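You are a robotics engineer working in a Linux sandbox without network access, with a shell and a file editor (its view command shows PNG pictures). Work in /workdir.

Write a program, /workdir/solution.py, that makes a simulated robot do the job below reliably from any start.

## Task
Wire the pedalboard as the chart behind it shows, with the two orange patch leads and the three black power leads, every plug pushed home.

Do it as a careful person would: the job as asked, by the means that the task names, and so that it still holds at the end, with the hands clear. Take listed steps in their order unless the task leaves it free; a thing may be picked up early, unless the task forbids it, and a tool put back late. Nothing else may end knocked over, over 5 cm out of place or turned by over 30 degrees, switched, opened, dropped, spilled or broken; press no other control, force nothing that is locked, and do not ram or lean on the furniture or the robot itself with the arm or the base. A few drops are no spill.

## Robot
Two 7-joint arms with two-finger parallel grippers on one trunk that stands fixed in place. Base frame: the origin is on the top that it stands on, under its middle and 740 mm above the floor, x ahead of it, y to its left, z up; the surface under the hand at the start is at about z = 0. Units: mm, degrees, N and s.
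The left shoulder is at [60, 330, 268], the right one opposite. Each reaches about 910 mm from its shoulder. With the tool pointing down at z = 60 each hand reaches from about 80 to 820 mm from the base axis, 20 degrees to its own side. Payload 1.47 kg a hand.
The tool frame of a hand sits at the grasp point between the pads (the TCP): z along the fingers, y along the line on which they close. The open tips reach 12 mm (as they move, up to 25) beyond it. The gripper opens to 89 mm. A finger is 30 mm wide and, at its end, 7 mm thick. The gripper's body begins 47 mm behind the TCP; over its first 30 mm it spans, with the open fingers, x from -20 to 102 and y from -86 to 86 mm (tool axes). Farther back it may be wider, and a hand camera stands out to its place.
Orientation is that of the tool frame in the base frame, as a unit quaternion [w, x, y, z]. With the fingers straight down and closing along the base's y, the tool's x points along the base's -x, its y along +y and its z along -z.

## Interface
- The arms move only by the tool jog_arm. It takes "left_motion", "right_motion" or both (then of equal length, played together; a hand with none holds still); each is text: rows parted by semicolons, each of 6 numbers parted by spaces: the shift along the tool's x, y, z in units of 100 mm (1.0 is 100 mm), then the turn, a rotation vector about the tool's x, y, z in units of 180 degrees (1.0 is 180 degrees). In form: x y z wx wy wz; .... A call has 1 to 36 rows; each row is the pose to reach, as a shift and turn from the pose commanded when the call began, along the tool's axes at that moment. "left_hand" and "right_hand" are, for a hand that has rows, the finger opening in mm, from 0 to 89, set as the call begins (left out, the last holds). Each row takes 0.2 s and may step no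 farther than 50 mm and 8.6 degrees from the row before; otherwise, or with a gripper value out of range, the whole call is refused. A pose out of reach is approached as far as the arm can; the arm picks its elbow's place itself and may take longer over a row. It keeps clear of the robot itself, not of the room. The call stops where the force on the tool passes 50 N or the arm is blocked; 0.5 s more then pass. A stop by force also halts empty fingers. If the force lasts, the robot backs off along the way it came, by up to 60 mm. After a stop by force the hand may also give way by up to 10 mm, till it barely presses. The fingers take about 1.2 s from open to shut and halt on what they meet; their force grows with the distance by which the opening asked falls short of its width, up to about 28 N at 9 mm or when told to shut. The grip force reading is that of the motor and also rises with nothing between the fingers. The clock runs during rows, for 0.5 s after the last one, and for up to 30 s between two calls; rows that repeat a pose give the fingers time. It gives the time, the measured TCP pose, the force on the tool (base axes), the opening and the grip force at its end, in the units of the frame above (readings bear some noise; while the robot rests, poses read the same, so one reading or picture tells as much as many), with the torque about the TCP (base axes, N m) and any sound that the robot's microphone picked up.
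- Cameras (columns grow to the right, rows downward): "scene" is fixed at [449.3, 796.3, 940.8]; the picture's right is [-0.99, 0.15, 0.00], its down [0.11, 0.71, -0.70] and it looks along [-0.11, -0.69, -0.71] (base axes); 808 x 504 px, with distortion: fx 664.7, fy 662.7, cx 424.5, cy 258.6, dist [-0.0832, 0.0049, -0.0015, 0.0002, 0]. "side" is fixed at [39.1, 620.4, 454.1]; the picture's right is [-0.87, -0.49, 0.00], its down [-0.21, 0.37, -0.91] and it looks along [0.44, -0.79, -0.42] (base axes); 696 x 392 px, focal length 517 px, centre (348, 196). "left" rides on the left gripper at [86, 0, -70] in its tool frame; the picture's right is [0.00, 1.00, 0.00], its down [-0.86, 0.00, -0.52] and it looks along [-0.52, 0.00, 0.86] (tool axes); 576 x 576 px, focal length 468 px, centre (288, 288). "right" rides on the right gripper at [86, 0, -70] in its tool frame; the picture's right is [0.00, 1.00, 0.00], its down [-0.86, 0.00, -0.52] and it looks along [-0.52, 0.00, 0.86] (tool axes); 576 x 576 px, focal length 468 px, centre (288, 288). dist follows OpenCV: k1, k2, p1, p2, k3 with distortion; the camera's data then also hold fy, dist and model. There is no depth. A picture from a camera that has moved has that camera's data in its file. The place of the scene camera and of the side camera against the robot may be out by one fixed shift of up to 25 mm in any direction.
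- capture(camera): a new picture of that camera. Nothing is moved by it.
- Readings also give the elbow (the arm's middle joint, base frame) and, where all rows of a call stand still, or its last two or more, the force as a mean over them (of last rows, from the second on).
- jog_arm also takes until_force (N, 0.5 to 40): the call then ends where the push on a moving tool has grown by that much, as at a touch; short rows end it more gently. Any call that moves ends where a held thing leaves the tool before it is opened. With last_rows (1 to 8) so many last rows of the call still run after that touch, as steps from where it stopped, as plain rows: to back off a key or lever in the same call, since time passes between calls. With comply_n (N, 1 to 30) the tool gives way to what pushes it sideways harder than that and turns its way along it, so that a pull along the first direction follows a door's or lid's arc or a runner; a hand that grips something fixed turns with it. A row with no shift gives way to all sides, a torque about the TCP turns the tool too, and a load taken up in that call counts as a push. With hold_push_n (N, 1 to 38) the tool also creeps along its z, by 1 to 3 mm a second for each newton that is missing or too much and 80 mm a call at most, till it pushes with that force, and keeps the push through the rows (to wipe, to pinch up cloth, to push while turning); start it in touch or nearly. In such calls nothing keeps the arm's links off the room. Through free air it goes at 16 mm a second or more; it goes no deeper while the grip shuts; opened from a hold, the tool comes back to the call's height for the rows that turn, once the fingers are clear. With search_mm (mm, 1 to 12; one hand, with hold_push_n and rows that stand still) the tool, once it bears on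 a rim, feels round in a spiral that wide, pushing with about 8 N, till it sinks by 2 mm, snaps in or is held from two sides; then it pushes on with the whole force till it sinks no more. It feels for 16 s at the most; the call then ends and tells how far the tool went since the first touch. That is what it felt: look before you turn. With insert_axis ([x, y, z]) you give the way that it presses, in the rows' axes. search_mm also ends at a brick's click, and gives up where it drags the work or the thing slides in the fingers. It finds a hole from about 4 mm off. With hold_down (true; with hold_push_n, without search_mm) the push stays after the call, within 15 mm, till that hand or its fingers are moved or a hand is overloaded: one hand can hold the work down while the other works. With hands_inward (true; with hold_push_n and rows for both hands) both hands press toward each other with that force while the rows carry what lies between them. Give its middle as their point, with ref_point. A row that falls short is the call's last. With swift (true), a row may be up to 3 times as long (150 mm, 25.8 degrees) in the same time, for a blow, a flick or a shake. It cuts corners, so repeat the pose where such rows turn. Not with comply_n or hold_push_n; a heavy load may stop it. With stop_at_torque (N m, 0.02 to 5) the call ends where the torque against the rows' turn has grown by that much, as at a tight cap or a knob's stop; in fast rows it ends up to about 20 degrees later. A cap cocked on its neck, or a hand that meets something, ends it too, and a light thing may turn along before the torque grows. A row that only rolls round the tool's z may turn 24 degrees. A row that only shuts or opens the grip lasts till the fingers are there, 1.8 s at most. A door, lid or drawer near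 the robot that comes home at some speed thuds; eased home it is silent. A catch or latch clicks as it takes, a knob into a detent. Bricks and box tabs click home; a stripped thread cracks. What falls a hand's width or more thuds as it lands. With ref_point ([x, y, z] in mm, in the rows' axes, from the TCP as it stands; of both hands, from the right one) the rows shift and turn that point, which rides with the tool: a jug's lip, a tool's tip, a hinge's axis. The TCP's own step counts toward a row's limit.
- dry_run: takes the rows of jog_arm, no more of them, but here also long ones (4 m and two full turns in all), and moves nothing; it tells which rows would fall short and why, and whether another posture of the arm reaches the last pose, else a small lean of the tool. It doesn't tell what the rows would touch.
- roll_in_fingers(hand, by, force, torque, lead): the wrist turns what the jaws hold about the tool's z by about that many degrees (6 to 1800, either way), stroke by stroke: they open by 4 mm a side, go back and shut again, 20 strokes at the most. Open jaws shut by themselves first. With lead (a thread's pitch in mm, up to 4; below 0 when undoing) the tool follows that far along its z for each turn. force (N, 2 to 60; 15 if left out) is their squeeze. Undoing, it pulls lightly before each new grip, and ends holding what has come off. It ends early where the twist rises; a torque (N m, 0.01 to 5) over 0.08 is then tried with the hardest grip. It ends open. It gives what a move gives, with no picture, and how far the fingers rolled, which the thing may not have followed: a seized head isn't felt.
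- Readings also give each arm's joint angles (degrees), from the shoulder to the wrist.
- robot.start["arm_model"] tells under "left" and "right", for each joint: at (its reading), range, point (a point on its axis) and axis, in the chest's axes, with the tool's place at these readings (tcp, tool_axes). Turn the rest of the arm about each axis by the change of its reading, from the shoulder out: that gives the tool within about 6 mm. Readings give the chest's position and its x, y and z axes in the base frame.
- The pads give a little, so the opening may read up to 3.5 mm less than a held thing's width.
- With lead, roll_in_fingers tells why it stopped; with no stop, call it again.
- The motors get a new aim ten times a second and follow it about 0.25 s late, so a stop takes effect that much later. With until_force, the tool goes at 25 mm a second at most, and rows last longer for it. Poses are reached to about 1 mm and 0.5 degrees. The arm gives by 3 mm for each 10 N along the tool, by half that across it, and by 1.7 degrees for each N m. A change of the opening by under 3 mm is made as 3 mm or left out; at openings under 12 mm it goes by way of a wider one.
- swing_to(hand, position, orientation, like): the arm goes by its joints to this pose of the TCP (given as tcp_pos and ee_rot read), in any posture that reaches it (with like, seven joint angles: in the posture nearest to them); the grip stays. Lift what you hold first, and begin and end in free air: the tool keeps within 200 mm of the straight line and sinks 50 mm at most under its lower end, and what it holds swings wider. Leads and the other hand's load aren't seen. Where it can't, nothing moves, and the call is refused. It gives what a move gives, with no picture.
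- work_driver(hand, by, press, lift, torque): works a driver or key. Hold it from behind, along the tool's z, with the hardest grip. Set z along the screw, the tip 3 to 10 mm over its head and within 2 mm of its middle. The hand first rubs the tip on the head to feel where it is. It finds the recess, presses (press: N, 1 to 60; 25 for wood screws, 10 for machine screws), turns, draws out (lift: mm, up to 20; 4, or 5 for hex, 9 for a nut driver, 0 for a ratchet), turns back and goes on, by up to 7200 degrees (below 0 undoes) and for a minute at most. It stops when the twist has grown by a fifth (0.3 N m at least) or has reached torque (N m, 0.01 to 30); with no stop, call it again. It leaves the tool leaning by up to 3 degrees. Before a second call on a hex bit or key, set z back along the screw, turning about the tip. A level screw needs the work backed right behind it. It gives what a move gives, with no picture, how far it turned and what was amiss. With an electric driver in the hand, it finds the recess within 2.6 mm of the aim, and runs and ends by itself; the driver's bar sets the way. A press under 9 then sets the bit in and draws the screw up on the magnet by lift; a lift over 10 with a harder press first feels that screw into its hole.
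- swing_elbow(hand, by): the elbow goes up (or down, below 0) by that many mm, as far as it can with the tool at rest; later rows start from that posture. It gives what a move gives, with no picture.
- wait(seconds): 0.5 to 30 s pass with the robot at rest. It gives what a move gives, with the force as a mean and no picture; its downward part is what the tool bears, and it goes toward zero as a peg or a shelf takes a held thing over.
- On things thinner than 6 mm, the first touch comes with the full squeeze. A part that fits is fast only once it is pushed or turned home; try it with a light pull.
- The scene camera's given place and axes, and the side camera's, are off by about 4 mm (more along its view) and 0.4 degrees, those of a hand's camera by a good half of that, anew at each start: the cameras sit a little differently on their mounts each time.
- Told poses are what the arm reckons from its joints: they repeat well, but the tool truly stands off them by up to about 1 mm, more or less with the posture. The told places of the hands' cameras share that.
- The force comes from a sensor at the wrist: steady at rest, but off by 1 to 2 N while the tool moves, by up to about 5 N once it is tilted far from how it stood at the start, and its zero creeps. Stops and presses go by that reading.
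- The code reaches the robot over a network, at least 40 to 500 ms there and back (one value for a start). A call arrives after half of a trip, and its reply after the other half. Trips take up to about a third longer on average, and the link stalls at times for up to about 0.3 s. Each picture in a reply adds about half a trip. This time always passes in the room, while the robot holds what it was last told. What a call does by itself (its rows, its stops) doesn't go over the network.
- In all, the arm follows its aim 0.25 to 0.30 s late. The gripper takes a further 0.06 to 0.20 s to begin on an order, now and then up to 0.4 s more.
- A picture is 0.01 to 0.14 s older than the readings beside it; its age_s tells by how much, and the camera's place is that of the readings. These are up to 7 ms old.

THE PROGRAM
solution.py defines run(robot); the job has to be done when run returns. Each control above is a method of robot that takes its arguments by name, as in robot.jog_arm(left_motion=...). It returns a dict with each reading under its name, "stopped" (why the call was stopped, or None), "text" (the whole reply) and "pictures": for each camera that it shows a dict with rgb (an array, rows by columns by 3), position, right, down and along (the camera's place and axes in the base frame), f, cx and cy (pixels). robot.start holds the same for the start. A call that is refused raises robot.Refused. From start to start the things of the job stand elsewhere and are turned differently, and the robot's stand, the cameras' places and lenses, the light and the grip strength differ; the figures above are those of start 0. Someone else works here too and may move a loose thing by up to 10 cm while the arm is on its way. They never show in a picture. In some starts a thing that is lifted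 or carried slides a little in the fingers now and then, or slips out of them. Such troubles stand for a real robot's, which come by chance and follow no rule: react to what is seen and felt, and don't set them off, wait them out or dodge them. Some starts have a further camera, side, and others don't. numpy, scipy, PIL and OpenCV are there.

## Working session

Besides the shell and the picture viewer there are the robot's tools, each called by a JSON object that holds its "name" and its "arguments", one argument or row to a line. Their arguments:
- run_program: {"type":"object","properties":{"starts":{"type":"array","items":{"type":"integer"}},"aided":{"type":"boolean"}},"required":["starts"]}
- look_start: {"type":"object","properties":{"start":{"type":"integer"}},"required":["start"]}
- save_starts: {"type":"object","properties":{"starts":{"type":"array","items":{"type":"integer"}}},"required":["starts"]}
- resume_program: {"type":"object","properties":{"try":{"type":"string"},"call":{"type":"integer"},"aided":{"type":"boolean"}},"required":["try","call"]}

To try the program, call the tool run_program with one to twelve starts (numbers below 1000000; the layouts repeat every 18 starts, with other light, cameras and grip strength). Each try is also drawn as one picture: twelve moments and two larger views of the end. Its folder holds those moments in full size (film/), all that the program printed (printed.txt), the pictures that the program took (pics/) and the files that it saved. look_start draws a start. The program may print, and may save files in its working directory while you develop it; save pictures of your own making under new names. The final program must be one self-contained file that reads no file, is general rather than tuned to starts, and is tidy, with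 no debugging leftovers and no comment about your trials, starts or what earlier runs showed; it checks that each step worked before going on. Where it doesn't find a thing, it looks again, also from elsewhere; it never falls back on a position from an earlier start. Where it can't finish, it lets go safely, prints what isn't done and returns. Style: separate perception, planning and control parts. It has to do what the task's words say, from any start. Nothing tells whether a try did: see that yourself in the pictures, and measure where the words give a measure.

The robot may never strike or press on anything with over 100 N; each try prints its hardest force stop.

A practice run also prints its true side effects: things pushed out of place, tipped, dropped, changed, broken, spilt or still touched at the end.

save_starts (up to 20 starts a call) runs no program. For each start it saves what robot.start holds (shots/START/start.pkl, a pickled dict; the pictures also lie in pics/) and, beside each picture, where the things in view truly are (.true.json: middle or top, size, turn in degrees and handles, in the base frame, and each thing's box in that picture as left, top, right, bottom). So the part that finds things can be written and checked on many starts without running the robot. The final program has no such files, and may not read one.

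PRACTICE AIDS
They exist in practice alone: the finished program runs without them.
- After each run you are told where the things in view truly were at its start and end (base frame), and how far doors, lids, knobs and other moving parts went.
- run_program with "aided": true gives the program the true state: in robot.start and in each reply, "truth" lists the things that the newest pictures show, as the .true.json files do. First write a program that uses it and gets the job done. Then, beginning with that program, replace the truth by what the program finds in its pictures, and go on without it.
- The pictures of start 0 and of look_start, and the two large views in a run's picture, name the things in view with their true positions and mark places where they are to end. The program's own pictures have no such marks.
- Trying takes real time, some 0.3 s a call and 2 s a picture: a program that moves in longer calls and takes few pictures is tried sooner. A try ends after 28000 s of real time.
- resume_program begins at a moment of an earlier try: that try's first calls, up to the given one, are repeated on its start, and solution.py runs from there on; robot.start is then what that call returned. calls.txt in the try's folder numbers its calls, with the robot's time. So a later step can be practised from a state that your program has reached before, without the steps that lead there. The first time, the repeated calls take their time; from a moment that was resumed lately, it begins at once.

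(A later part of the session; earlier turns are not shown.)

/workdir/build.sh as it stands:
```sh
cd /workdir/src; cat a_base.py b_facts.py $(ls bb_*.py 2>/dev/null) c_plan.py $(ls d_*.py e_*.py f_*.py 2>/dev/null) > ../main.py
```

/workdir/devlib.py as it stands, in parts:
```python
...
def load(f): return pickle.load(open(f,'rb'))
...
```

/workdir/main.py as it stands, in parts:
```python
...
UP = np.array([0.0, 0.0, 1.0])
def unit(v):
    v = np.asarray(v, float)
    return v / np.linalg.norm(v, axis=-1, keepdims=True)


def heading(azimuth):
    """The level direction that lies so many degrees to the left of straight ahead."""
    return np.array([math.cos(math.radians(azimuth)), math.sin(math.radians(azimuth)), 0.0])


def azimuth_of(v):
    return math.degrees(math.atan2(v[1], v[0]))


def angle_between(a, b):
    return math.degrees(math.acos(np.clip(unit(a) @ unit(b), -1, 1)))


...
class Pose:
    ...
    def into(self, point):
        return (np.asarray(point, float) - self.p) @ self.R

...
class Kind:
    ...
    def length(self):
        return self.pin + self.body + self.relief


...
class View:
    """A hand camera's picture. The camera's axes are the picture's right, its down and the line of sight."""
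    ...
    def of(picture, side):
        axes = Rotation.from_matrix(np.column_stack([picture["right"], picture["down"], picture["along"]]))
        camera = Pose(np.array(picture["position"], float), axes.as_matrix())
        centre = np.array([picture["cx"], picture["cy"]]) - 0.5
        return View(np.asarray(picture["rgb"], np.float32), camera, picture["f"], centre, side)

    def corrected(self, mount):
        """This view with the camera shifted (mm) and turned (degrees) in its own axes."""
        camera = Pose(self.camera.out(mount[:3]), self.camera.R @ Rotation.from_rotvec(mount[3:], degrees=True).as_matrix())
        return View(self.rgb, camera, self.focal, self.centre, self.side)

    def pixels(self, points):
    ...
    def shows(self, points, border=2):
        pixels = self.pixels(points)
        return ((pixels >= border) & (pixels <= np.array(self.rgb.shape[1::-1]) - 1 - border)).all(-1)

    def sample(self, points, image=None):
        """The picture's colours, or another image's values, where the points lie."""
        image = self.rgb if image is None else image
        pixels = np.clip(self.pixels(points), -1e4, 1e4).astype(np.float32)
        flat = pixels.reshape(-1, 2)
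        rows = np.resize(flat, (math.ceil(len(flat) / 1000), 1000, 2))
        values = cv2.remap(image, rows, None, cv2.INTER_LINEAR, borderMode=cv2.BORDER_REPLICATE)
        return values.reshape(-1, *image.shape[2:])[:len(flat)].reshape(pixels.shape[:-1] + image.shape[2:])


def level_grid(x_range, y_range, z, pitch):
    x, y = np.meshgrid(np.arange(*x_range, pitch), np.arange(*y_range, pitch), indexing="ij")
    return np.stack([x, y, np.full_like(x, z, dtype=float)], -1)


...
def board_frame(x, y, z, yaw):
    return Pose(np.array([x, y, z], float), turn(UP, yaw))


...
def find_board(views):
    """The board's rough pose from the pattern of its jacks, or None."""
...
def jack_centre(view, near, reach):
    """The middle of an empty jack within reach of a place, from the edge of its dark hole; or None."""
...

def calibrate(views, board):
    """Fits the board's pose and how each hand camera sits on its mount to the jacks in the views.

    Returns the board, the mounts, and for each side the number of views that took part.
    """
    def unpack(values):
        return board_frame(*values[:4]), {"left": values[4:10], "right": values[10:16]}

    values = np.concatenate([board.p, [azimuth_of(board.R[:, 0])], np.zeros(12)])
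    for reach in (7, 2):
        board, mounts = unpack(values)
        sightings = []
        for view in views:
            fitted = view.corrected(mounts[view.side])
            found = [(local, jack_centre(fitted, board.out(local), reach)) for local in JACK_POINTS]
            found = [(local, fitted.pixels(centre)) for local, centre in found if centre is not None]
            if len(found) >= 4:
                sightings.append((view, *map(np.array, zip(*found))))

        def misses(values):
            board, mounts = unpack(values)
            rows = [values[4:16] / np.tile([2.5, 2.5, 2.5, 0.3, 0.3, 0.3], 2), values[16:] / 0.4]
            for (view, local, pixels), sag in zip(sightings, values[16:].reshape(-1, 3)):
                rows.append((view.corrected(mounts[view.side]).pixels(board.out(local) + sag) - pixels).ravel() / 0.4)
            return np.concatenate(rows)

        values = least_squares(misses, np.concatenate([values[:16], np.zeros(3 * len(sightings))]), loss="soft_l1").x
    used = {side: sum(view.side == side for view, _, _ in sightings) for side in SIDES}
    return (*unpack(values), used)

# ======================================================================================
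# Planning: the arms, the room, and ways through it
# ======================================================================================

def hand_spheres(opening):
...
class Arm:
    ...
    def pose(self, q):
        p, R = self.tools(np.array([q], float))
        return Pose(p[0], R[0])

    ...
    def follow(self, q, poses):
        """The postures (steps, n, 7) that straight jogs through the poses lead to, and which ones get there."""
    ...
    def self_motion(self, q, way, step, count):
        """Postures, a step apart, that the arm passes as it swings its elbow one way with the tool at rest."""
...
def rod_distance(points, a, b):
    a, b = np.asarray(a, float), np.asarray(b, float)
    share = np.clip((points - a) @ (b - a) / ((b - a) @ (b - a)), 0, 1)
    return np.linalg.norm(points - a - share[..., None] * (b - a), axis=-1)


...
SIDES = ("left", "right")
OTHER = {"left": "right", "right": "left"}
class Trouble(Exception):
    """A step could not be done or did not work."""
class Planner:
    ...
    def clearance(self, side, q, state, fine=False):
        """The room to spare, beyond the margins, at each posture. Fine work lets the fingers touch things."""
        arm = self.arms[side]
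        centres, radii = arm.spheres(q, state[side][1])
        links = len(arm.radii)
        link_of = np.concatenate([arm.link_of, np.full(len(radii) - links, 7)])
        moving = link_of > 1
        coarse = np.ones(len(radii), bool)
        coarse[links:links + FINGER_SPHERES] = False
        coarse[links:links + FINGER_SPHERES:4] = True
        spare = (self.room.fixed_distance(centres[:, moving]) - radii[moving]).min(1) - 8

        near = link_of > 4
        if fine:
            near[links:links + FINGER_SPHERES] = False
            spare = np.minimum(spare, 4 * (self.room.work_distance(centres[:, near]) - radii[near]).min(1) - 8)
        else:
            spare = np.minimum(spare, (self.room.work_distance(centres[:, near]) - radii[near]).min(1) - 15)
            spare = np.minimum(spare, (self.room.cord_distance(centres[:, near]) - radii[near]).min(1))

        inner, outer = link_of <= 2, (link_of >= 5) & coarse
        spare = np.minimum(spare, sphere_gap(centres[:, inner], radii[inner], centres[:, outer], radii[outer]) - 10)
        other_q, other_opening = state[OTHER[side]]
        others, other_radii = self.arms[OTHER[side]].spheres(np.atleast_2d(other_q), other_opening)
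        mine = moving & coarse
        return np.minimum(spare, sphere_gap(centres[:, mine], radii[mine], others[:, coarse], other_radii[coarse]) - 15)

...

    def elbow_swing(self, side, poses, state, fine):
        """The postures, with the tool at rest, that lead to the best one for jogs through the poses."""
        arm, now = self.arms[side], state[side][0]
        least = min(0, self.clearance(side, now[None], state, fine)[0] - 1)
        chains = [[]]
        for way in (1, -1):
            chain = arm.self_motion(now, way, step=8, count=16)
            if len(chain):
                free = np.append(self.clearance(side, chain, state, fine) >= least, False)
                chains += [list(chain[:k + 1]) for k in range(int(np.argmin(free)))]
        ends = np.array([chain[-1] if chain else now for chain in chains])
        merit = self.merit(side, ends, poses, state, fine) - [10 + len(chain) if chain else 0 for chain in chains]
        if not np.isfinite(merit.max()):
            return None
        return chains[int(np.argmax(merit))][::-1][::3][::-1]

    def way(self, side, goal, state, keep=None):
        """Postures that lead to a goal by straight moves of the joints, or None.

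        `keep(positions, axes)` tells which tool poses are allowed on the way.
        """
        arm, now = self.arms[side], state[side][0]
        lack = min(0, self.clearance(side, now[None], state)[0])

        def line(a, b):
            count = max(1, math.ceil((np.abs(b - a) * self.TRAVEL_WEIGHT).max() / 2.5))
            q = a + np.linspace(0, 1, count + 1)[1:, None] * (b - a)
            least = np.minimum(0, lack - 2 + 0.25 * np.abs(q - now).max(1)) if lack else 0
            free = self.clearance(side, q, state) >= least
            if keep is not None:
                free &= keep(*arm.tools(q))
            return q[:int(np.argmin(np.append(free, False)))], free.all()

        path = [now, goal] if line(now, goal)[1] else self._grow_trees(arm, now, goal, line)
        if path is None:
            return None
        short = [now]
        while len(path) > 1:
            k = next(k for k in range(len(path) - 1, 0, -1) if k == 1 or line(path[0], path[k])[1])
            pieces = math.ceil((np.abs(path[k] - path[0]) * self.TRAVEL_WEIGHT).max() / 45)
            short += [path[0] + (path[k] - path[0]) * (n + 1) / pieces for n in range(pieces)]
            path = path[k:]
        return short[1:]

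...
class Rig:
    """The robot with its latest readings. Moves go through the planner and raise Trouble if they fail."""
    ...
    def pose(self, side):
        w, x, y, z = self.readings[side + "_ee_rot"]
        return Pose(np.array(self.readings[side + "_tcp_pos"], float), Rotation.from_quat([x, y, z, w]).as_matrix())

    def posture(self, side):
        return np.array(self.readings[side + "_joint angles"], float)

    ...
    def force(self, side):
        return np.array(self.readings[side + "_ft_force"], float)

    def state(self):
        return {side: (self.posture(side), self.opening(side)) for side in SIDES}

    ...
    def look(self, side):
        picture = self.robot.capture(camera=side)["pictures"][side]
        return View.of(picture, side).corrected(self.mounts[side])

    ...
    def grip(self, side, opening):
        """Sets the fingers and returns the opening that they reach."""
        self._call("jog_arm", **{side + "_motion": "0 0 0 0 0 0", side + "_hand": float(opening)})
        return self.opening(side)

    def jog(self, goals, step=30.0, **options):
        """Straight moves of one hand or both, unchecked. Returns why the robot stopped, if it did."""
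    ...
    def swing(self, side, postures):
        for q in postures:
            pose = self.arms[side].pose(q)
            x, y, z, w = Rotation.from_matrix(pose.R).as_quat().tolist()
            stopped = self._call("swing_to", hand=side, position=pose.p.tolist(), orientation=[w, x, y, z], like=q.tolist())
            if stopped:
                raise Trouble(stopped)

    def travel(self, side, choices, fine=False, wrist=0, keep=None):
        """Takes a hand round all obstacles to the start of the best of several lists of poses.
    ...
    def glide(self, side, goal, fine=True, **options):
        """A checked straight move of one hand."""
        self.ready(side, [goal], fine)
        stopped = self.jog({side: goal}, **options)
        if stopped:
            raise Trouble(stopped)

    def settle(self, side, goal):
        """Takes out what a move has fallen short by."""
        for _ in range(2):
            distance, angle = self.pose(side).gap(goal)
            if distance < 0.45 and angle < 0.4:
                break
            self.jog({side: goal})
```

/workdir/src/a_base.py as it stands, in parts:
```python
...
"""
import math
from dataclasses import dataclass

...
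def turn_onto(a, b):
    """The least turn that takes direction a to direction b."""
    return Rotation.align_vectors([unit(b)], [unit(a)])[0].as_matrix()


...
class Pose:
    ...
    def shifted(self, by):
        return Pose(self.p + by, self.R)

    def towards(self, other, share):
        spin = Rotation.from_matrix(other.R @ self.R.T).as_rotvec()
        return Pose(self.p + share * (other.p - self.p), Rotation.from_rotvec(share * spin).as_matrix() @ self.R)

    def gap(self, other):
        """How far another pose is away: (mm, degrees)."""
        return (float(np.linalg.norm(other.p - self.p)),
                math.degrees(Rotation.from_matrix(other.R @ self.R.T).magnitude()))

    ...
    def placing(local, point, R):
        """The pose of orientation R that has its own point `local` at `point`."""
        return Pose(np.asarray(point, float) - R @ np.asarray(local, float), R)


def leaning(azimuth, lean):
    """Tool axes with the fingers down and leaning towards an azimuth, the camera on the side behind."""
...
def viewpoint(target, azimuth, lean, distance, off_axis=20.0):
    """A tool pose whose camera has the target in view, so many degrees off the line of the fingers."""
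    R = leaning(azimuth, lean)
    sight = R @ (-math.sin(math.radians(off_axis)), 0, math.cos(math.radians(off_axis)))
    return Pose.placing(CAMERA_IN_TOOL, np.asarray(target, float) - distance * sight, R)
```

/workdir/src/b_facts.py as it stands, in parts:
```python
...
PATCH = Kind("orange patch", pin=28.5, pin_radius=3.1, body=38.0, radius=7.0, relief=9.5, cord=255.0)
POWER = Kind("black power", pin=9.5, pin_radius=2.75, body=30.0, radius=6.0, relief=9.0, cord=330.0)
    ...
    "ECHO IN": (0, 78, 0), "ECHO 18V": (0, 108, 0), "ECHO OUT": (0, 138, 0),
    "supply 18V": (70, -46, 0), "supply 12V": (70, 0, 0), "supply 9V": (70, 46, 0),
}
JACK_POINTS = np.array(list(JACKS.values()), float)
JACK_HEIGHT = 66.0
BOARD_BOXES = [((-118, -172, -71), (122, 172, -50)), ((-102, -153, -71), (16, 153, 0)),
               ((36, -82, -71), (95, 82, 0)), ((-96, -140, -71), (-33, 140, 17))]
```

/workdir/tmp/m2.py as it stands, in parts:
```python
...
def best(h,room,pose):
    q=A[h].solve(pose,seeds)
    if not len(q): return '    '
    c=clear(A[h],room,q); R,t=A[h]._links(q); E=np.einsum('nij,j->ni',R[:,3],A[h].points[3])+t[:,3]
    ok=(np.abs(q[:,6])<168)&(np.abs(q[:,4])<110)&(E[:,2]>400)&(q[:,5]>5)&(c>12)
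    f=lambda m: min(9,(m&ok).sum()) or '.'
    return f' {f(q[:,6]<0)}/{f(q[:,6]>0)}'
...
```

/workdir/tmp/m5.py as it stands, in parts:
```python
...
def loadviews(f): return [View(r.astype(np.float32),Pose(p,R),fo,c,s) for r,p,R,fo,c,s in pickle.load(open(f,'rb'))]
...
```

View /workdir/tmp/a.png

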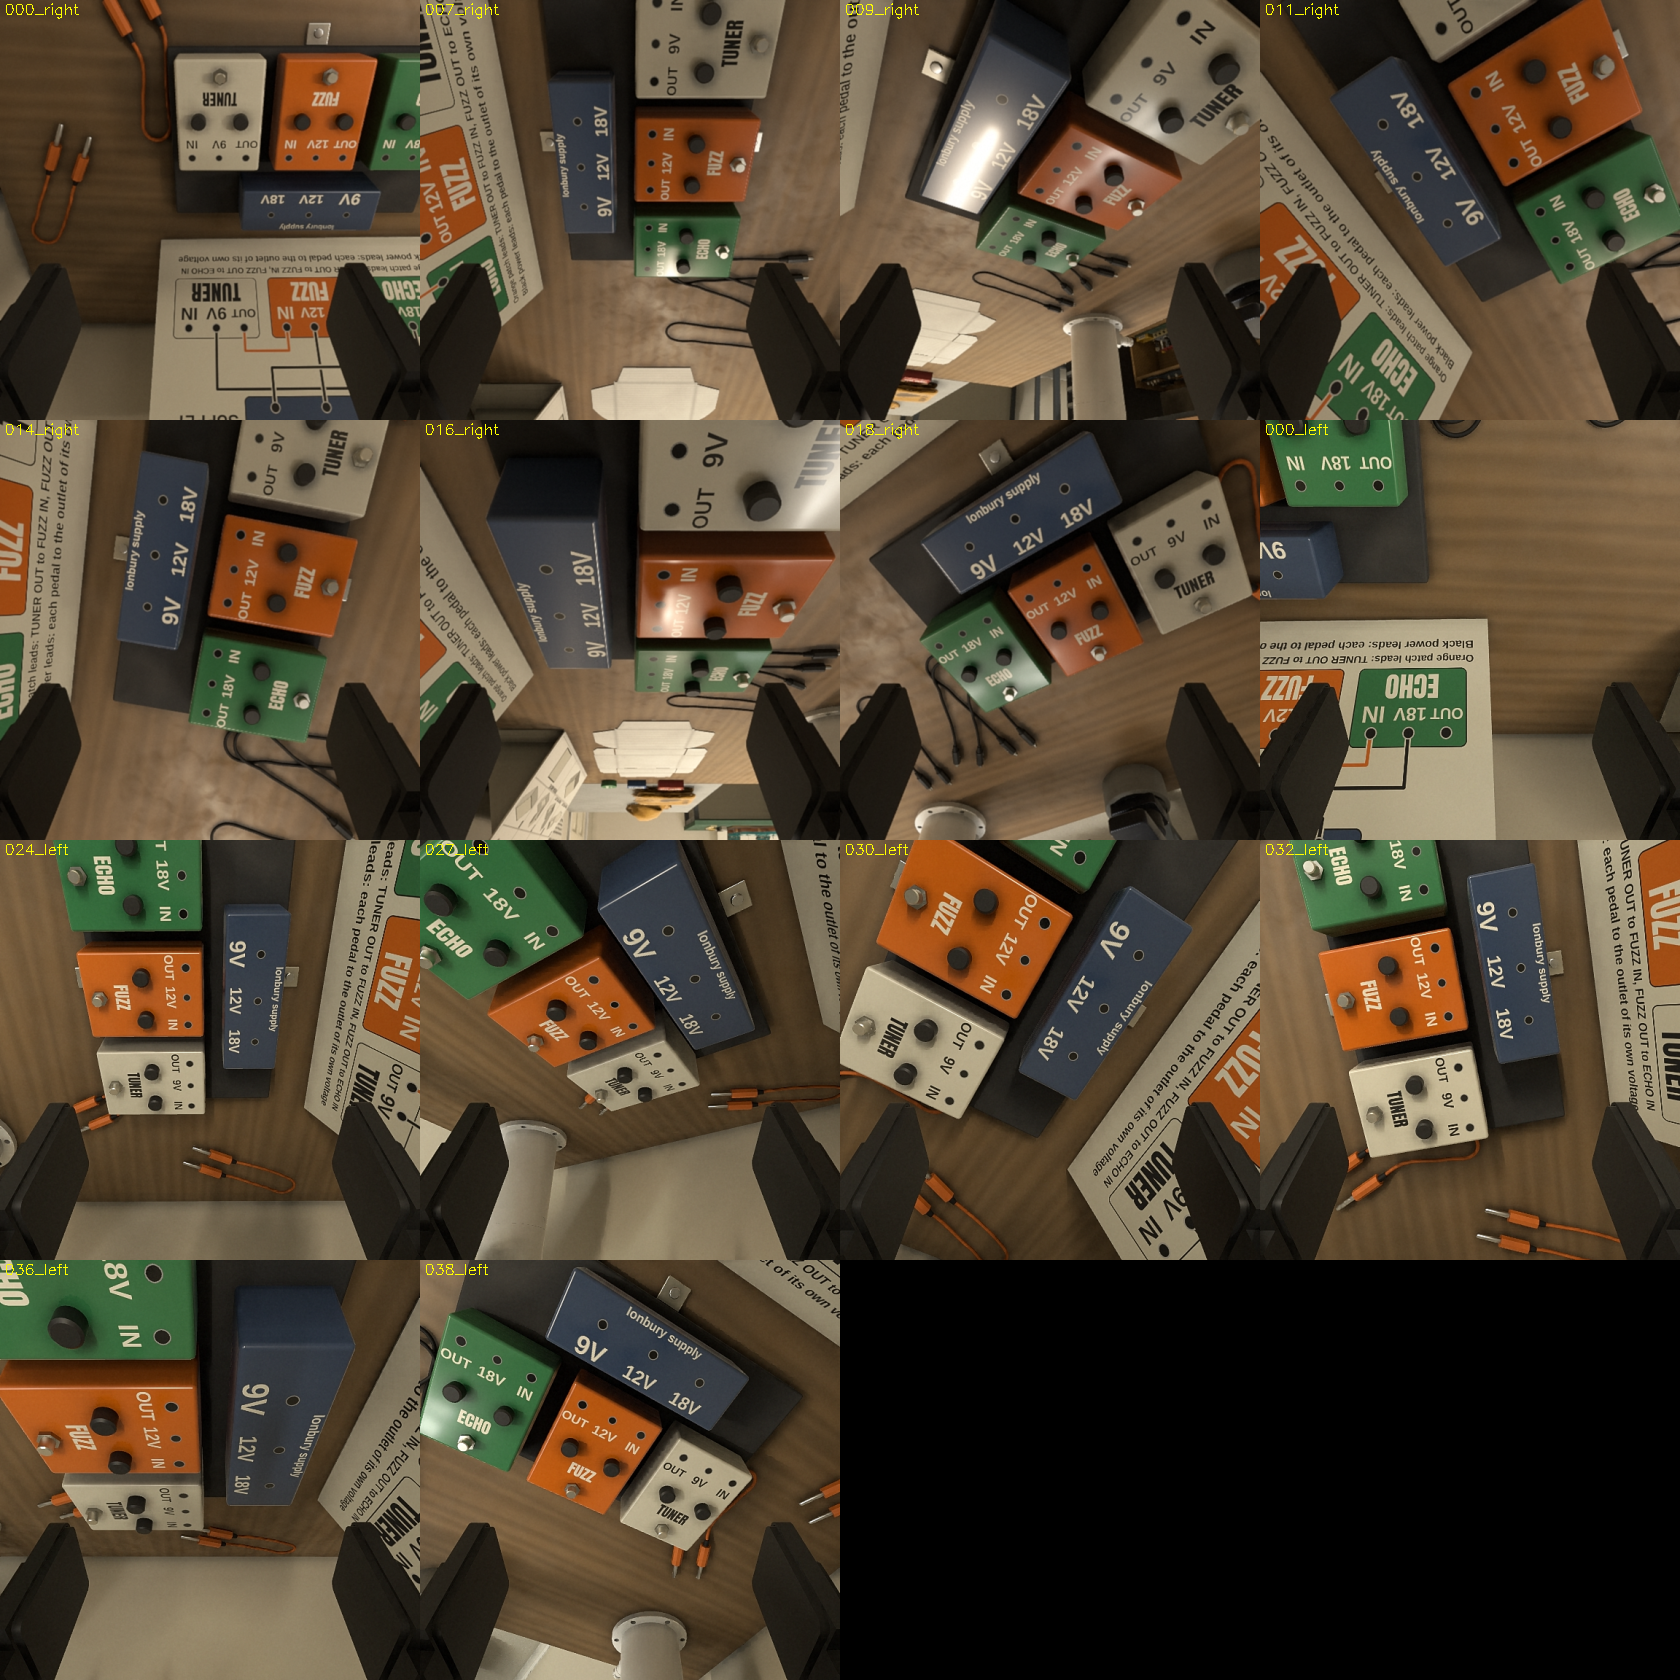

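```bash
cd /workdir && python3 - <<'E'
import re
p='src/b_facts.py'; s=open(p).read()
s=s.replace('"supply 18V": (70, -46, 0), "supply 12V": (70, 0, 0), "supply 9V": (70, 46, 0),','"supply 18V": (69, -45, 10), "supply 12V": (69, 0, 10), "supply 9V": (69, 45, 10),')
s=s.replace('JACK_HEIGHT = 66.0','JACK_HEIGHT = 64.3')
s=s[:s.index('BOARD_BOXES')]+'''BOARD_BOXES = [((-118, -162, -65), (110, 162, -50)), ((-102, -153, -65), (14, 153, 0)),
               ((36, -76, -65), (92, 76, 10)), ((-96, -140, -65), (-33, 140, 17))]

'''
open(p,'w').write(s)
p='src/bb_see.py'; s=open(p).read()
s=s[:s.index('def calibrate')]+'''def calibrate(views, board):
    """Fits the board's pose, and how each hand camera sits on its mount, to the jacks in the views.

    Returns the board, the mounts, and for each side the number of views that took part.
    """
    def unpack(values):
        return board_frame(*values[:4]), {"left": values[4:10], "right": values[10:16]}

    values = np.concatenate([board.p, [azimuth_of(board.R[:, 0])], np.zeros(12)])
    for reach in (8, 3):
        board, mounts = unpack(values)
        sightings = []
        for view in views:
            fitted = view.corrected(mounts[view.side])
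            found = [(local, jack_centre(fitted, board.out(local), reach)) for local in JACK_POINTS]
            found = [(local, fitted.pixels(centre)) for local, centre in found if centre is not None]
            if len(found) >= 4:
                sightings.append((view, *map(np.array, zip(*found))))

        def misses(values):
            board, mounts = unpack(values)
            sags = values[16:].reshape(-1, 6)
            rows = [[(values[2] - JACK_HEIGHT) / 0.7], values[4:16] / np.tile([2, 2, 4, 0.25, 0.25, 0.25], 2),
                    (sags / [0.4, 0.4, 0.4, 0.06, 0.06, 0.06]).ravel()]
            for (view, local, pixels), sag in zip(sightings, sags):
                rows.append((view.corrected(mounts[view.side] + sag).pixels(board.out(local)) - pixels).ravel() / 0.15)
            return np.concatenate(rows)

        values = np.concatenate([values[:16], np.zeros(6 * len(sightings))])
        values = least_squares(misses, values, loss="soft_l1", f_scale=2, max_nfev=40).x
    used = {side: sum(view.side == side for view, _, _ in sightings) for side in SIDES}
    return (*unpack(values), used)

'''
s=s.replace('''        return View(self.rgb, camera, self.focal, self.centre, self.side)
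''','''        return View(self.rgb, camera, self.focal, self.centre, self.side)
''')
open(p,'w').write(s)
E
cat > tmp/m6.py <<'E'
import sys,time,pickle,json; sys.path.insert(0,'/workdir')
from main import *
np.set_printoptions(precision=2,suppress=True,linewidth=200)
for i in range(18):
    s=pickle.load(open(f'shots/{i}/start.pkl','rb'))
    for h in SIDES:
        v=View.of(s['pictures'][h],h); T=json.load(open(f'shots/{i}/pics/000_{h}.true.json'))['things']
        out=[]
        for t in T:
            if 'plug' in t['name']:
                ax=heading(t['yaw']-90); c=np.array(t['centre'])
                k=PATCH if 'orange' in t['name'] else POWER
                body=c+ax*(k.length/2-k.pin-k.body/2)
                if v.shows(body,20):
                    side=np.cross(ax,UP)
                    P=np.array([body+ax*a+side*b for a in(-8,0,8) for b in (-3,0,3)])
                    out.append((k.name[:6],np.median(v.sample(P),0).round(),np.median(v.sample(P+side*18),0).round()))
        if out: print(i,h,*[f'{a} {b} bg {c};' for a,b,c in out[:2]])
E
sh build.sh; python3 tmp/m6.py
```

```text
0 left black  [31. 28. 22.] bg [123.  96.  71.]; black  [45. 39. 37.] bg [105.  81.  60.];
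1 left black  [46. 35. 26.] bg [137. 105.  77.]; black  [24. 19. 15.] bg [119.  92.  67.];
1 right orange [149.  74.  31.] bg [48. 35. 24.]; orange [156.  79.  39.] bg [54. 37. 24.];
2 right orange [150.  72.  31.] bg [62. 44. 27.]; orange [121.  57.  20.] bg [67. 49. 29.];
3 left black  [41. 38. 35.] bg [95. 74. 56.]; black  [38. 34. 32.] bg [81. 63. 47.];
3 right orange [168.  89.  47.] bg [71. 54. 37.]; orange [161.  88.  46.] bg [60. 45. 32.];
4 left black  [33. 31. 29.] bg [78. 62. 45.]; black  [31. 29. 28.] bg [72. 58. 43.];
5 right orange [132.  59.  20.] bg [69. 46. 28.]; orange [130.  58.  21.] bg [54. 36. 21.];
10 left black  [73. 73. 71.] bg [156. 138. 115.];
10 right orange [120.  61.  23.] bg [46. 35. 22.]; orange [149.  75.  29.] bg [56. 43. 27.];
12 left black  [34. 31. 29.] bg [78. 63. 43.]; black  [34. 32. 30.] bg [70. 55. 40.];
12 right orange [130.  62.  24.] bg [58. 42. 28.];
13 right orange [114.  58.  22.] bg [33. 24. 15.]; orange [129.  64.  24.] bg [58. 43. 29.];
14 right orange [121.  56.  20.] bg [60. 41. 26.]; orange [139.  64.  23.] bg [55. 38. 24.];
15 left black  [31. 30. 29.] bg [84. 65. 48.]; black  [32. 29. 29.] bg [74. 58. 44.];
16 left black  [28. 20. 13.] bg [83. 61. 39.]; black  [31. 26. 22.] bg [70. 51. 33.];
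17 left black  [46. 39. 34.] bg [106.  80.  56.]; black  [46. 38. 33.] bg [91. 69. 49.];
17 right orange [132.  61.  22.] bg [70. 50. 30.];
```

```bash
cd /workdir && cat > src/bb_see2.py <<'E'

# ---- The wall

def find_wall(views, board):
    """The y at which the table's top ends to the right of the board, or as far as it is seen to go on."""
    grid = level_grid((board.p[0] - 260, board.p[0] + 60), (board.p[1] - 620, board.p[1] - 190), 0, 2.0)
    ys, warmth = grid[0, :, 1], []
    for view in views:
        colour = np.log(view.sample(grid) + 8)
        seen = view.shows(grid) & view.clear_of_fingers(grid)
        warmth.append(np.ma.array(colour[..., 0] - colour[..., 2], mask=~seen))
    steps = np.ma.concatenate([rows[:, 10:] - rows[:, :-10] for rows in warmth])
    profile = np.where(steps.count(0) >= 40, np.ma.median(steps, 0).filled(0), np.nan)
    if np.isnan(profile).all():
        return None
    profile = ndimage.uniform_filter1d(np.nan_to_num(profile), 7) + 0 * profile
    if np.nanmax(profile) > 0.12:
        return ys[np.nanargmax(profile) + 5]
    return ys[np.argmax(np.isfinite(profile)) + 5]


# ---- Plugs

@dataclass
class Plug:
    """`front` is the middle of the body's front face, `axis` runs towards the point."""
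    kind: Kind
    front: np.ndarray
    axis: np.ndarray
    score: float = 0.0

    def at(self, behind):
        """The place on the axis that lies so far behind the body's front face."""
        return self.front - behind * self.axis

    @property
    def point(self):
        return self.at(-self.kind.pin)

    def seen_from(self, pose):
        return Plug(self.kind, pose.into(self.front), self.axis @ pose.R, self.score)

    def carried_by(self, pose):
        return Plug(self.kind, pose.out(self.front), pose.R @ self.axis, self.score)


def plug_outline(kind):
    """Bits of a plug's outline, by part: rows of (along, across, bulge, normal across, normal along)."""
    def flanks(stations, radius):
        return [(along, sign * radius, 0, sign, 0) for along in stations for sign in (-1, 1)]

    radius = 0.94 * kind.radius
    ring = radius - 1.6
    bulge = math.sqrt(radius ** 2 - ring ** 2)
    rear = -kind.body
    parts = {
        "left": flanks(np.linspace(rear + 3, -3, 6), radius)[0::2],
        "right": flanks(np.linspace(rear + 3, -3, 6), radius)[1::2],
        "front": [(0, across, bulge, 0, 1) for across in (-ring, ring)],
        "rear": [(rear, across, -bulge, 0, -1) for across in (-ring, ring)],
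        "relief": flanks((rear - 0.55 * kind.relief, rear - 0.85 * kind.relief), 3.2),
        "cord": flanks((rear - kind.relief - 4, rear - kind.relief - 9), 2.1),
        "pin": flanks(np.linspace(4, kind.pin - 3, 3), kind.pin_radius) + [(kind.pin, 0, 0, 0, 1)],
        "neck": [(0, across, kind.pin_radius, 0, 1) for across in (-0.8, 0.8)],
    }
    return {name: np.array(rows, float) for name, rows in parts.items()}


class PlugImage:
    """A view prepared for matching one kind of plug, blurred to `grain` mm at the distance of a place."""

    def __init__(self, view, kind, place, grain):
        self.view, self.kind, self.grain = view, kind, grain
        blur = max(0.7, 0.75 * grain * view.focal / np.linalg.norm(place - view.camera.p))
        colour = np.log(cv2.GaussianBlur(view.rgb, (0, 0), 0.6) + 10)
        dark = -colour.max(-1) / 0.75
        body = np.clip((colour[..., 0] - colour[..., 1] - 0.25) / 0.35, -0.2, 1.2) if kind is PATCH else dark
        warm = (colour[..., 0] - colour[..., 2]) / 0.5
        self.image = cv2.GaussianBlur(np.dstack([body, dark, warm]), (0, 0), blur)
        outline = plug_outline(kind)
        self.rows = np.vstack(list(outline.values()))
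        self.part_of = np.repeat(list(outline), [len(rows) for rows in outline.values()])

    def parts(self, fronts, axes):
        """How well each part of the outline shows, from about -1 to 1, for many poses at once."""
        sight = unit(fronts - self.view.camera.p)
        across = unit(np.cross(axes, sight))
        along = np.cross(sight, across)
        slant = np.abs((axes * sight).sum(-1))
        s, t, bulge, normal_t, normal_s = self.rows.T[:, :, None]
        points = fronts[:, None] + s * axes[:, None] + t * across[:, None] + bulge * (slant[:, None] * along)[:, None]
        normals = self.grain * (normal_t * across[:, None] + normal_s * along[:, None])
        step = self.view.sample(points - normals, self.image) - self.view.sample(points + normals, self.image)
        step *= (self.view.shows(points) & (slant < 0.93)[:, None])[..., None]
        body, dark, warm = np.moveaxis(step, -1, 0)
        edges = {"relief": dark, "pin": np.hypot(dark, warm) - 0.1}
        return {name: np.tanh(1.3 * edges.get(name, body)[:, self.part_of == name]).mean(1)
                for name in dict.fromkeys(self.part_of)}

    def match(self, fronts, axes):
        part = self.parts(fronts, axes)
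        flanks = np.minimum(part["left"], part["right"]) + (part["left"] + part["right"]) / 2
        return (0.22 * flanks + 0.14 * part["front"] + 0.1 * part["rear"] + 0.08 * part["neck"]
                + 0.08 * part["relief"] + 0.06 * part["cord"] + 0.1 * part["pin"])


def best_match(images, fronts, axes):
    """The index and the score of the pose that fits all the images best."""
    scores = np.concatenate([np.mean([image.match(fronts[k:k + 4000], axes[k:k + 4000]) for image in images], 0)
                             for k in range(0, len(fronts), 4000)])
    return int(np.argmax(scores)), float(scores.max())


def refine_plug(views, plug, shift, lean, grains=(2.0, 1.1)):
    """Fits a plug to the views. `shift` (mm) and `lean` give the spread of the search along each base axis."""
    random = np.random.default_rng(0)
    middle, axis, half = plug.at(plug.kind.body / 2), plug.axis, plug.kind.body / 2
    spread = 1.0
    for grain in grains:
        images = [PlugImage(view, plug.kind, middle, grain) for view in views]
        for _ in range(6):
            noise = random.normal(0, spread, (2, 250, 3))
            noise[:, 0] = 0
            middles, axes = middle + noise[0] * shift, unit(axis + noise[1] * lean)
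            k, score = best_match(images, middles + half * axes, axes)
            middle, axis, spread = middles[k], axes[k], spread * 0.76
    return Plug(plug.kind, middle + half * axis, axis, score)


def lying_plugs(view, kind, x_range, y_range):
    """The plugs of a kind that lie flat within a region of the table, the surest first."""
    grid = level_grid(x_range, y_range, kind.radius, 2.5)
    image = PlugImage(view, kind, grid.mean((0, 1)), 2.5)
    body = view.sample(grid, image.image)[..., 0]
    ridge = ndimage.uniform_filter(body, 3) - ndimage.grey_opening(body, size=(11, 11))
    middles = grid[view.shows(grid, 5) & (ridge > 0.3) & (ridge > ndimage.maximum_filter(ridge, 3) - 0.15)]
    if not len(middles):
        return []
    axes = np.array([heading(azimuth) for azimuth in range(0, 360, 10)])
    scores = np.array([image.match(middles + axis * kind.body / 2, np.tile(axis, (len(middles), 1))) for axis in axes])
    plugs = []
    while scores.max() > 0.25 and len(plugs) < 10:
        a, k = np.unravel_index(np.argmax(scores), scores.shape)
        rough = Plug(kind, middles[k] + axes[a] * kind.body / 2, axes[a])
        plugs.append(refine_plug([view], rough, (1.5, 1.5, 0), (0.08, 0.08, 0)))
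        scores[:, rod_distance(middles, rough.front, rough.at(kind.body)) < 9] = 0
    return sorted(plugs, key=lambda plug: -plug.score)

E
python3 - <<'E'
p='/workdir/src/bb_see.py'; s=open(p).read()
s=s.replace('''    def sample(self, points, image=None):''','''    def clear_of_fingers(self, points):
        """Whether the points lie in the part of the picture that the hand's own fingers never cover."""
        return self.pixels(points)[..., 1] < self.centre[1] + 0.12 * self.focal

    def sample(self, points, image=None):''')
open(p,'w').write(s)
E
cat > tmp/m7.py <<'E'
import sys,time,pickle,json; sys.path.insert(0,'/workdir'); sys.path.insert(0,'/workdir/tmp')
from main import *
from m5 import loadviews
np.set_printoptions(precision=1,suppress=True,linewidth=200)
for run,i in (('005_start0',0),('005_start2',2)):
    V=loadviews(f'runs/{run}/views.pkl'); t=time.time()
    b,m,u=calibrate(V,find_board(V[:2])); print(b.p,m,u,time.time()-t)
    V=[v.corrected(m[v.side]) for v in V]
    print('wall',find_wall(V,b),[find_wall([v],b) for v in V])
for i in range(18):
    s=pickle.load(open(f'shots/{i}/start.pkl','rb'))
    for h in SIDES:
        v=View.of(s['pictures'][h],h); T=json.load(open(f'shots/{i}/pics/000_{h}.true.json'))['things']
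        k=PATCH if h=='right' else POWER; t=time.time()
        P=lying_plugs(v,k,(80,520),(-600,-150) if h=='right' else (-100,360))
        tr=[(np.array(t['centre']),heading(t['yaw']-90)) for t in T if 'plug' in t['name'] and k.name[:5] in t['name']]
        vis=sum(v.shows(c+a*k.length/2) and v.shows(c-a*k.length/2) for c,a in tr)
        txt=''
        for p in P:
            c=p.at(k.length/2-k.pin); d=[(np.linalg.norm(c-a),angle_between(p.axis,b)) for a,b in tr]
            e=min(d) if d else (99,0)
            txt+=f' {p.score:.2f}'+(f'({e[0]:.0f},{e[1]:.0f})' if e[0]<15 else 'X')
        print(i,h,vis,txt,f'{time.time()-t:.1f}s')
E
sh build.sh; python3 tmp/m7.py
```

```text
[ 399.4 -130.    64.6] {'left': array([ 0.3, -0.7,  4.2,  0.1, -0.3, -0. ]), 'right': array([-1. ,  0.2,  5.4, -0.1,  0.1, -0.1])} {'left': 6, 'right': 7} 7.769965410232544
wall -398.00564411858716 [None, np.float64(-398.00564411858716), None, None, None, None, None, None, None, np.float64(-368.00564411858716), None, np.float64(-346.00564411858716), np.float64(-362.00564411858716)]
[397.7 -80.6  64.2] {'left': array([ 0.4,  2.5, -4.6,  0.1, -0. ,  0.1]), 'right': array([ 2.2,  1.8, -2.5, -0. ,  0.1, -0.1])} {'left': 7, 'right': 7} 8.316245317459106
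wall -446.5951783995498 [None, np.float64(-446.5951783995498), None, None, None, None, None, None, None, np.float64(-330.5951783995498), None, None, np.float64(-300.5951783995498), np.float64(-342.5951783995498)]
0 left 2  0.52(0,0) 0.41X 0.37(5,6) 0.36X 0.34X 0.32X 0.30X 0.29X 0.25X 0.22X 0.9s
0 right 0  0.32X 0.25X 0.24X 0.22X 0.21X 0.21X 0.5s
1 left 2  0.52(4,0) 0.41X 0.36(5,9) 0.34X 0.33X 0.32X 0.31X 0.31X 0.30X 0.30X 1.1s
1 right 0  0.58(5,1) 0.53(5,2) 0.50X 0.31X 0.26X 0.24X 0.22X 0.22X 0.20X 0.20X 0.8s
2 left 0  0.46X 0.31X 0.30X 0.28X 0.26X 0.20X 0.20X 0.6s
2 right 2  0.55(3,0) 0.51(2,0) 0.42X 0.23X 0.23X 0.22X 0.19X 0.19X 0.18X 0.16X 0.8s
3 left 2  0.51(3,0) 0.50(2,0) 0.29X 0.28X 0.26X 0.26X 0.25X 0.21X 0.19X 0.19X 0.8s
3 right 2  0.58(2,0) 0.55(2,0) 0.21X 0.20X 0.18X 0.15X 0.5s
4 left 2  0.63(1,0) 0.45X 0.42X 0.38X 0.37X 0.37X 0.36X 0.27X 0.23X 0.22X 1.0s
4 right 0  0.33X 0.23X 0.22X 0.21X 0.18X 0.18X 0.17X 0.17X 0.6s
5 left 0  0.38X 0.38(12,9) 0.26X 0.26X 0.26X 0.26X 0.25X 0.25X 0.25X 0.23X 0.8s
5 right 2  0.54(4,1) 0.49(4,0) 0.35X 0.27X 0.26X 0.24X 0.23X 0.23X 0.20X 0.19X 0.9s
6 left 0  0.27X 0.25X 0.24X 0.24X 0.23X 0.23X 0.23X 0.19X 0.18X 0.16X 0.8s
6 right 0  0.18X 0.15X 0.2s
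7 left 0  0.48X 0.30X 0.29X 0.28X 0.26X 0.25X 0.24X 0.20X 0.18X 0.18X 0.7s
7 right 0  0.18X 0.18X 0.15X 0.2s
8 left 0  0.32X 0.30X 0.26X 0.26X 0.22X 0.22X 0.21X 0.21X 0.19X 0.18X 0.8s
8 right 0  0.20X 0.19X 0.2s
9 left 0  0.26X 0.25X 0.24X 0.23X 0.22X 0.22X 0.21X 0.19X 0.18X 0.16X 0.7s
9 right 0  0.18X 0.1s
10 left 0  0.45X 0.42X 0.38X 0.32X 0.26X 0.25X 0.25X 0.24X 0.24X 0.23X 0.8s
10 right 2  0.52(5,0) 0.51(6,0) 0.22X 0.21X 0.21X 0.20X 0.19X 0.19X 0.17X 0.13X 0.7s
11 left 0  0.0s
11 right 0  0.31X 0.29X 0.27X 0.27X 0.26X 0.25X 0.23X 0.23X 0.20X 0.17X 0.8s
12 left 2  0.62(2,1) 0.60(2,1) 0.35X 0.35X 0.34X 0.33X 0.28X 0.28X 0.27X 0.27X 1.0s
12 right 1  0.56(4,0) 0.41X 0.25X 0.20X 0.20X 0.20X 0.18X 0.6s
13 left 0  0.37X 0.36X 0.35X 0.34X 0.33X 0.32X 0.32X 0.26X 0.26X 0.24X 1.0s
13 right 2  0.66(2,1) 0.64(2,0) 0.19X 0.19X 0.16X 0.4s
14 left 0  0.34X 0.34X 0.33X 0.29X 0.28X 0.26X 0.25X 0.24X 0.23X 0.22X 1.0s
14 right 2  0.54(1,1) 0.50(2,1) 0.21X 0.21X 0.18X 0.14X 0.5s
15 left 4  0.53(0,2) 0.52(1,2) 0.51(1,1) 0.48(2,1) 0.39X 0.37X 0.37X 0.36X 0.28X 0.27X 1.1s
15 right 0  0.38X 0.25X 0.22X 0.21X 0.19X 0.18X 0.17X 0.5s
16 left 2  0.41(4,1) 0.39(4,1) 0.30X 0.29X 0.28X 0.24X 0.24X 0.23X 0.22X 0.20X 0.9s
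16 right 0  0.21X 0.20X 0.2s
17 left 2  0.52(2,2) 0.51(2,1) 0.38X 0.37X 0.35X 0.30X 0.30X 0.28X 0.28X 0.25X 1.1s
17 right 1  0.60(2,1) 0.31X 0.20X 0.20X 0.19X 0.18X 0.5s
```

```bash
cd /workdir && python3 - <<'E'
p='/workdir/src/c_plan.py'; s=open(p).read()
s=s.replace('''        other_q, other_opening = state[OTHER[side]]
''','''        if OTHER[side] not in state:
            return spare
        other_q, other_opening = state[OTHER[side]]
''')
old=s[s.index('    def elbow_swing('):s.index('    def way(')]
new='''    def _swings(self, side, poses, state, fine, beside):
        """(merit, postures) of the elbow swings after which jogs through the poses work, best first."""
        arm, now = self.arms[side], state[side][0]
        least = min(0, self.clearance(side, now[None], state, fine)[0] - 1)
        chains = [[now]]
        for way in (1, -1):
            chain = arm.self_motion(now, way, step=8, count=16)
            if len(chain):
                free = np.append(self.clearance(side, chain, state, fine) >= least, False)
                chains += [[now, *chain[:k + 1]] for k in range(int(np.argmin(free)))]
        merit = self.merit(side, np.array([chain[-1] for chain in chains]), poses, {side: state[side], **beside}, fine)
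        merit -= [9 + len(chain) if len(chain) > 1 else 0 for chain in chains]
        return [(merit[k], chains[k]) for k in np.argsort(-merit) if np.isfinite(merit[k])]

    def elbow_swing(self, side, poses, state, fine):
        """The postures, with the tool at rest, that lead to the best one for jogs through the poses; or None."""
        swings = self._swings(side, poses, state, fine, {OTHER[side]: state[OTHER[side]]})
        return swings[0][1][:0:-3][::-1] if swings else None

    def elbow_swings(self, paths, state, fine):
        """The same for both arms, whose hands are to jog through their poses in step."""
        count = max(math.ceil(max(a.gap(b)[0] / 18, a.gap(b)[1] / 4.5)) for poses in paths.values()
                    for a, b in zip(poses, poses[1:])) + 1
        options = {}
        for side, poses in paths.items():
            steps = [poses[0]] + [a.towards(b, (k + 1) / count) for a, b in zip(poses, poses[1:]) for k in range(count)]
            swings = self._swings(side, poses, state, fine, {})[:14]
            if not swings:
                return None
            tracks = self.arms[side].follow(np.array([chain[-1] for _, chain in swings]), steps)[0]
            options[side] = [(merit, chain, tracks[:, k]) for k, (merit, chain) in enumerate(swings)]
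        pairs = sorted(itertools.product(options["left"], options["right"]), key=lambda pair: -pair[0][0] - pair[1][0])
        for (_, left_chain, left_track), (_, right_chain, right_track) in pairs[:40]:
            beside = {"left": state["left"], "right": (right_track, state["right"][1])}
            spare = self.clearance("left", left_track, beside, fine)
            if spare.min() >= min(0, spare[0] - 1):
                return {"left": left_chain[:0:-3][::-1], "right": right_chain[:0:-3][::-1]}
        return None

'''
s=s.replace(old,new)
open(p,'w').write(s)
p='/workdir/src/a_base.py'; s=open(p).read()
s=s.replace('import math\n','import itertools\nimport math\n')
open(p,'w').write(s)
p='/workdir/src/d_control.py'; s=open(p).read()
s=s.replace('''    def settle(self''','''    def glide_both(self, paths, fine=True, **options):
        """Checked straight moves of both hands in step, through lists of poses of equal length."""
        swings = self.planner.elbow_swings({side: [self.pose(side), *paths[side]] for side in SIDES}, self.state(), fine)
        if swings is None:
            raise Trouble("the hands can't move there together")
        for side in SIDES:
            self.swing(side, swings[side])
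        for left, right in zip(paths["left"], paths["right"]):
            stopped = self.jog({"left": left, "right": right}, **options)
            if stopped:
                raise Trouble(stopped)

    def settle(self''')
open(p,'w').write(s)
p='/workdir/src/bb_see2.py'; s=open(p).read()
s+='''
def hanging_plug(views, kind, near, reach):
    """The plug that hangs point down with the middle of its body within reach of a place."""
    images = [PlugImage(view, kind, near, 3.0) for view in views]
    offsets = np.arange(-reach, reach + 1, 3.0)
    middles = near + np.stack(np.meshgrid(offsets, offsets, np.arange(-36, 37, 4.0)), -1).reshape(-1, 3)
    k, _ = best_match(images, middles - UP * kind.body / 2, np.tile(-UP, (len(middles), 1)))
    return refine_plug(views, Plug(kind, middles[k] - UP * kind.body / 2, -UP), (2, 2, 3), (0.1, 0.1, 0), (3.0, 1.8, 1.0))

'''
open(p,'w').write(s)
E
sh build.sh
cat > exp.py <<'E'
import sys,pickle,time; sys.path.insert(0,'/workdir')
from main import *
np.set_printoptions(precision=1,suppress=True,linewidth=200)
def dump(name,V): pickle.dump([(v.rgb.astype(np.uint8),v.camera.p,v.camera.R,v.focal,v.centre,v.side) for v in V],open(name+'.pkl','wb'))
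def truth(r,word='plug'):
    t=r.get('truth'); t=t['things'] if isinstance(t,dict) else t
    return [(x['name'][:6],np.array(x['centre']),x.get('yaw'),x.get('tilt')) for x in (t or []) if word in x['name']]
def note(rig,*a): print(f"[{rig.readings['clock']:.0f}]",*a)
def snap(rig,c): return rig.robot.capture(camera=c)
S={'right':1,'left':-1}
def known2(robot):
    rig=Rig(robot); rig.room.board=board_frame(397.7,-80.6,64.2,0.15); rig.room.wall_y=-487
    rig.mounts={'left':np.array([0.45,2.47,-4.65,0.13,-0.05,0.07]),'right':np.array([2.12,1.76,-2.56,-0.02,0.09,-0.1])}
    return rig
GRASP=np.array([-8,0,14.]); LEAN=30
def below(kind): return 26 if kind is POWER else 33
def pick(rig,side,plug):
    kind=plug.kind; az=azimuth_of(-plug.axis)
    def path(plug,az):
        g=Pose(plug.at(kind.body/2)*(1,1,0)+UP*26,leaning(az,0)); return [g.shifted(UP*70),g,g.shifted(UP*120)]
    rig.grip(side,30)
    k=rig.travel(side,[path(plug,az)],fine=True)
    v=rig.look(side); plug=refine_plug([v],plug,(3,3,0),(.08,.08,0),(3,2,1)); note(rig,'close',plug.front,azimuth_of(plug.axis),plug.score,rig.posture(side)); dump(f'close{int(rig.readings["clock"])}',[v])
    P=path(plug,azimuth_of(-plug.axis))
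    rig.glide(side,P[1].shifted(UP*14)); print(rig.jog({side:P[1]},until_force=5),rig.pose(side).p)
    note(rig,'grip',rig.grip(side,0)); dump(f'held{int(rig.readings["clock"])}',[rig.look(side)])
    return plug.seen_from(rig.pose(side))
def take(rig,side,kind,near):
    phi=90*S[side]; V=[]
    rig.grip(side,60)
    rig.room.hanging=(near-UP*60,near+UP*300)
    for d in (-28,28,0):
        rig.travel(side,[[Pose.placing(GRASP,near-(110 if d else 95)*heading(phi+d)+UP*35,leaning(phi+d,25))]],wrist=1)
        V.append(rig.look(side))
    V.append(rig.look(OTHER[side])); dump(f'hang{int(rig.readings["clock"])}',V)
    plug=hanging_plug(V[:3],kind,near,45); note(rig,'hanging',plug.at(kind.length/2-kind.pin),plug.axis*57.3,plug.score,'expected',near)
    print([t for t in truth(snap(rig,'scene')) if t[1][2]>60])
    R=turn_onto(-UP,plug.axis)@leaning(phi,LEAN); g=Pose.placing(GRASP,plug.at(below(kind)),R)
    rig.room.hanging=None
    rig.glide(side,g.shifted(-50*heading(phi))); rig.glide(side,g,step=10); rig.settle(side,g)
    V=[rig.look(side)]
    note(rig,'grip',rig.grip(side,0)); V.append(rig.look(side)); dump(f'took{int(rig.readings["clock"])}',V)
    p=plug.seen_from(rig.pose(side)); p.front[1]=0; p.axis[1]=0
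    return p
E
cat > solution.py <<'E'
import sys; sys.path.insert(0,'/workdir')
from exp import *
def run(robot):
    rig=known2(robot); b=rig.room.board
    rig.travel('left',[[Pose(np.array([300,300,330.]),leaning(-90,0))]],wrist=1)
    V=[]
    for az,lean in ((0,-12),(90,-12),(180,-12)):
        try: rig.travel('right',[[viewpoint(np.array([300,-350,0.]),az,lean,340,17)]]); V.append(rig.look('right'))
        except Trouble as e: print(az,e)
    dump('table',V)
    P=lying_plugs(V[0],PATCH,(80,520),(-480,-240)); note(rig,[(p.front,round(p.score,2)) for p in P])
    held=pick(rig,'right',P[0]); kind=PATCH
    rig.glide('right',rig.pose('right').shifted(UP*400)); snap(rig,'scene')
    H=np.array([330,60,190.])
    rig.travel('right',[[Pose(H+(0,-75,270),leaning(90,15))]],wrist=1,keep=lambda p,R:(p[:,2]>400)&(R[:,2,2]<-0.85))
    pl=take(rig,'left',kind,H); snap(rig,'scene')
    rig.glide_both({'left':[Pose(np.array([330,150,320.]),leaning(-90,20)),Pose(np.array([330,190,440.]),leaning(-90,10))],
                    'right':[Pose(np.array([330,-15,330.]),leaning(90,15)),Pose(np.array([330,50,270.]),leaning(90,15))]})
    snap(rig,'scene'); note(rig,'swapped',rig.force('left'),rig.force('right'))
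    rig.grip('right',60); snap(rig,'scene')
    rig.glide('right',rig.pose('right').shifted(np.array([0,-60,20.]))); snap(rig,'scene')
    pr=take(rig,'right',kind,np.array([330,120,215.])); snap(rig,'scene')
    print(pl,pr)
E
```

```text
(no output)
```

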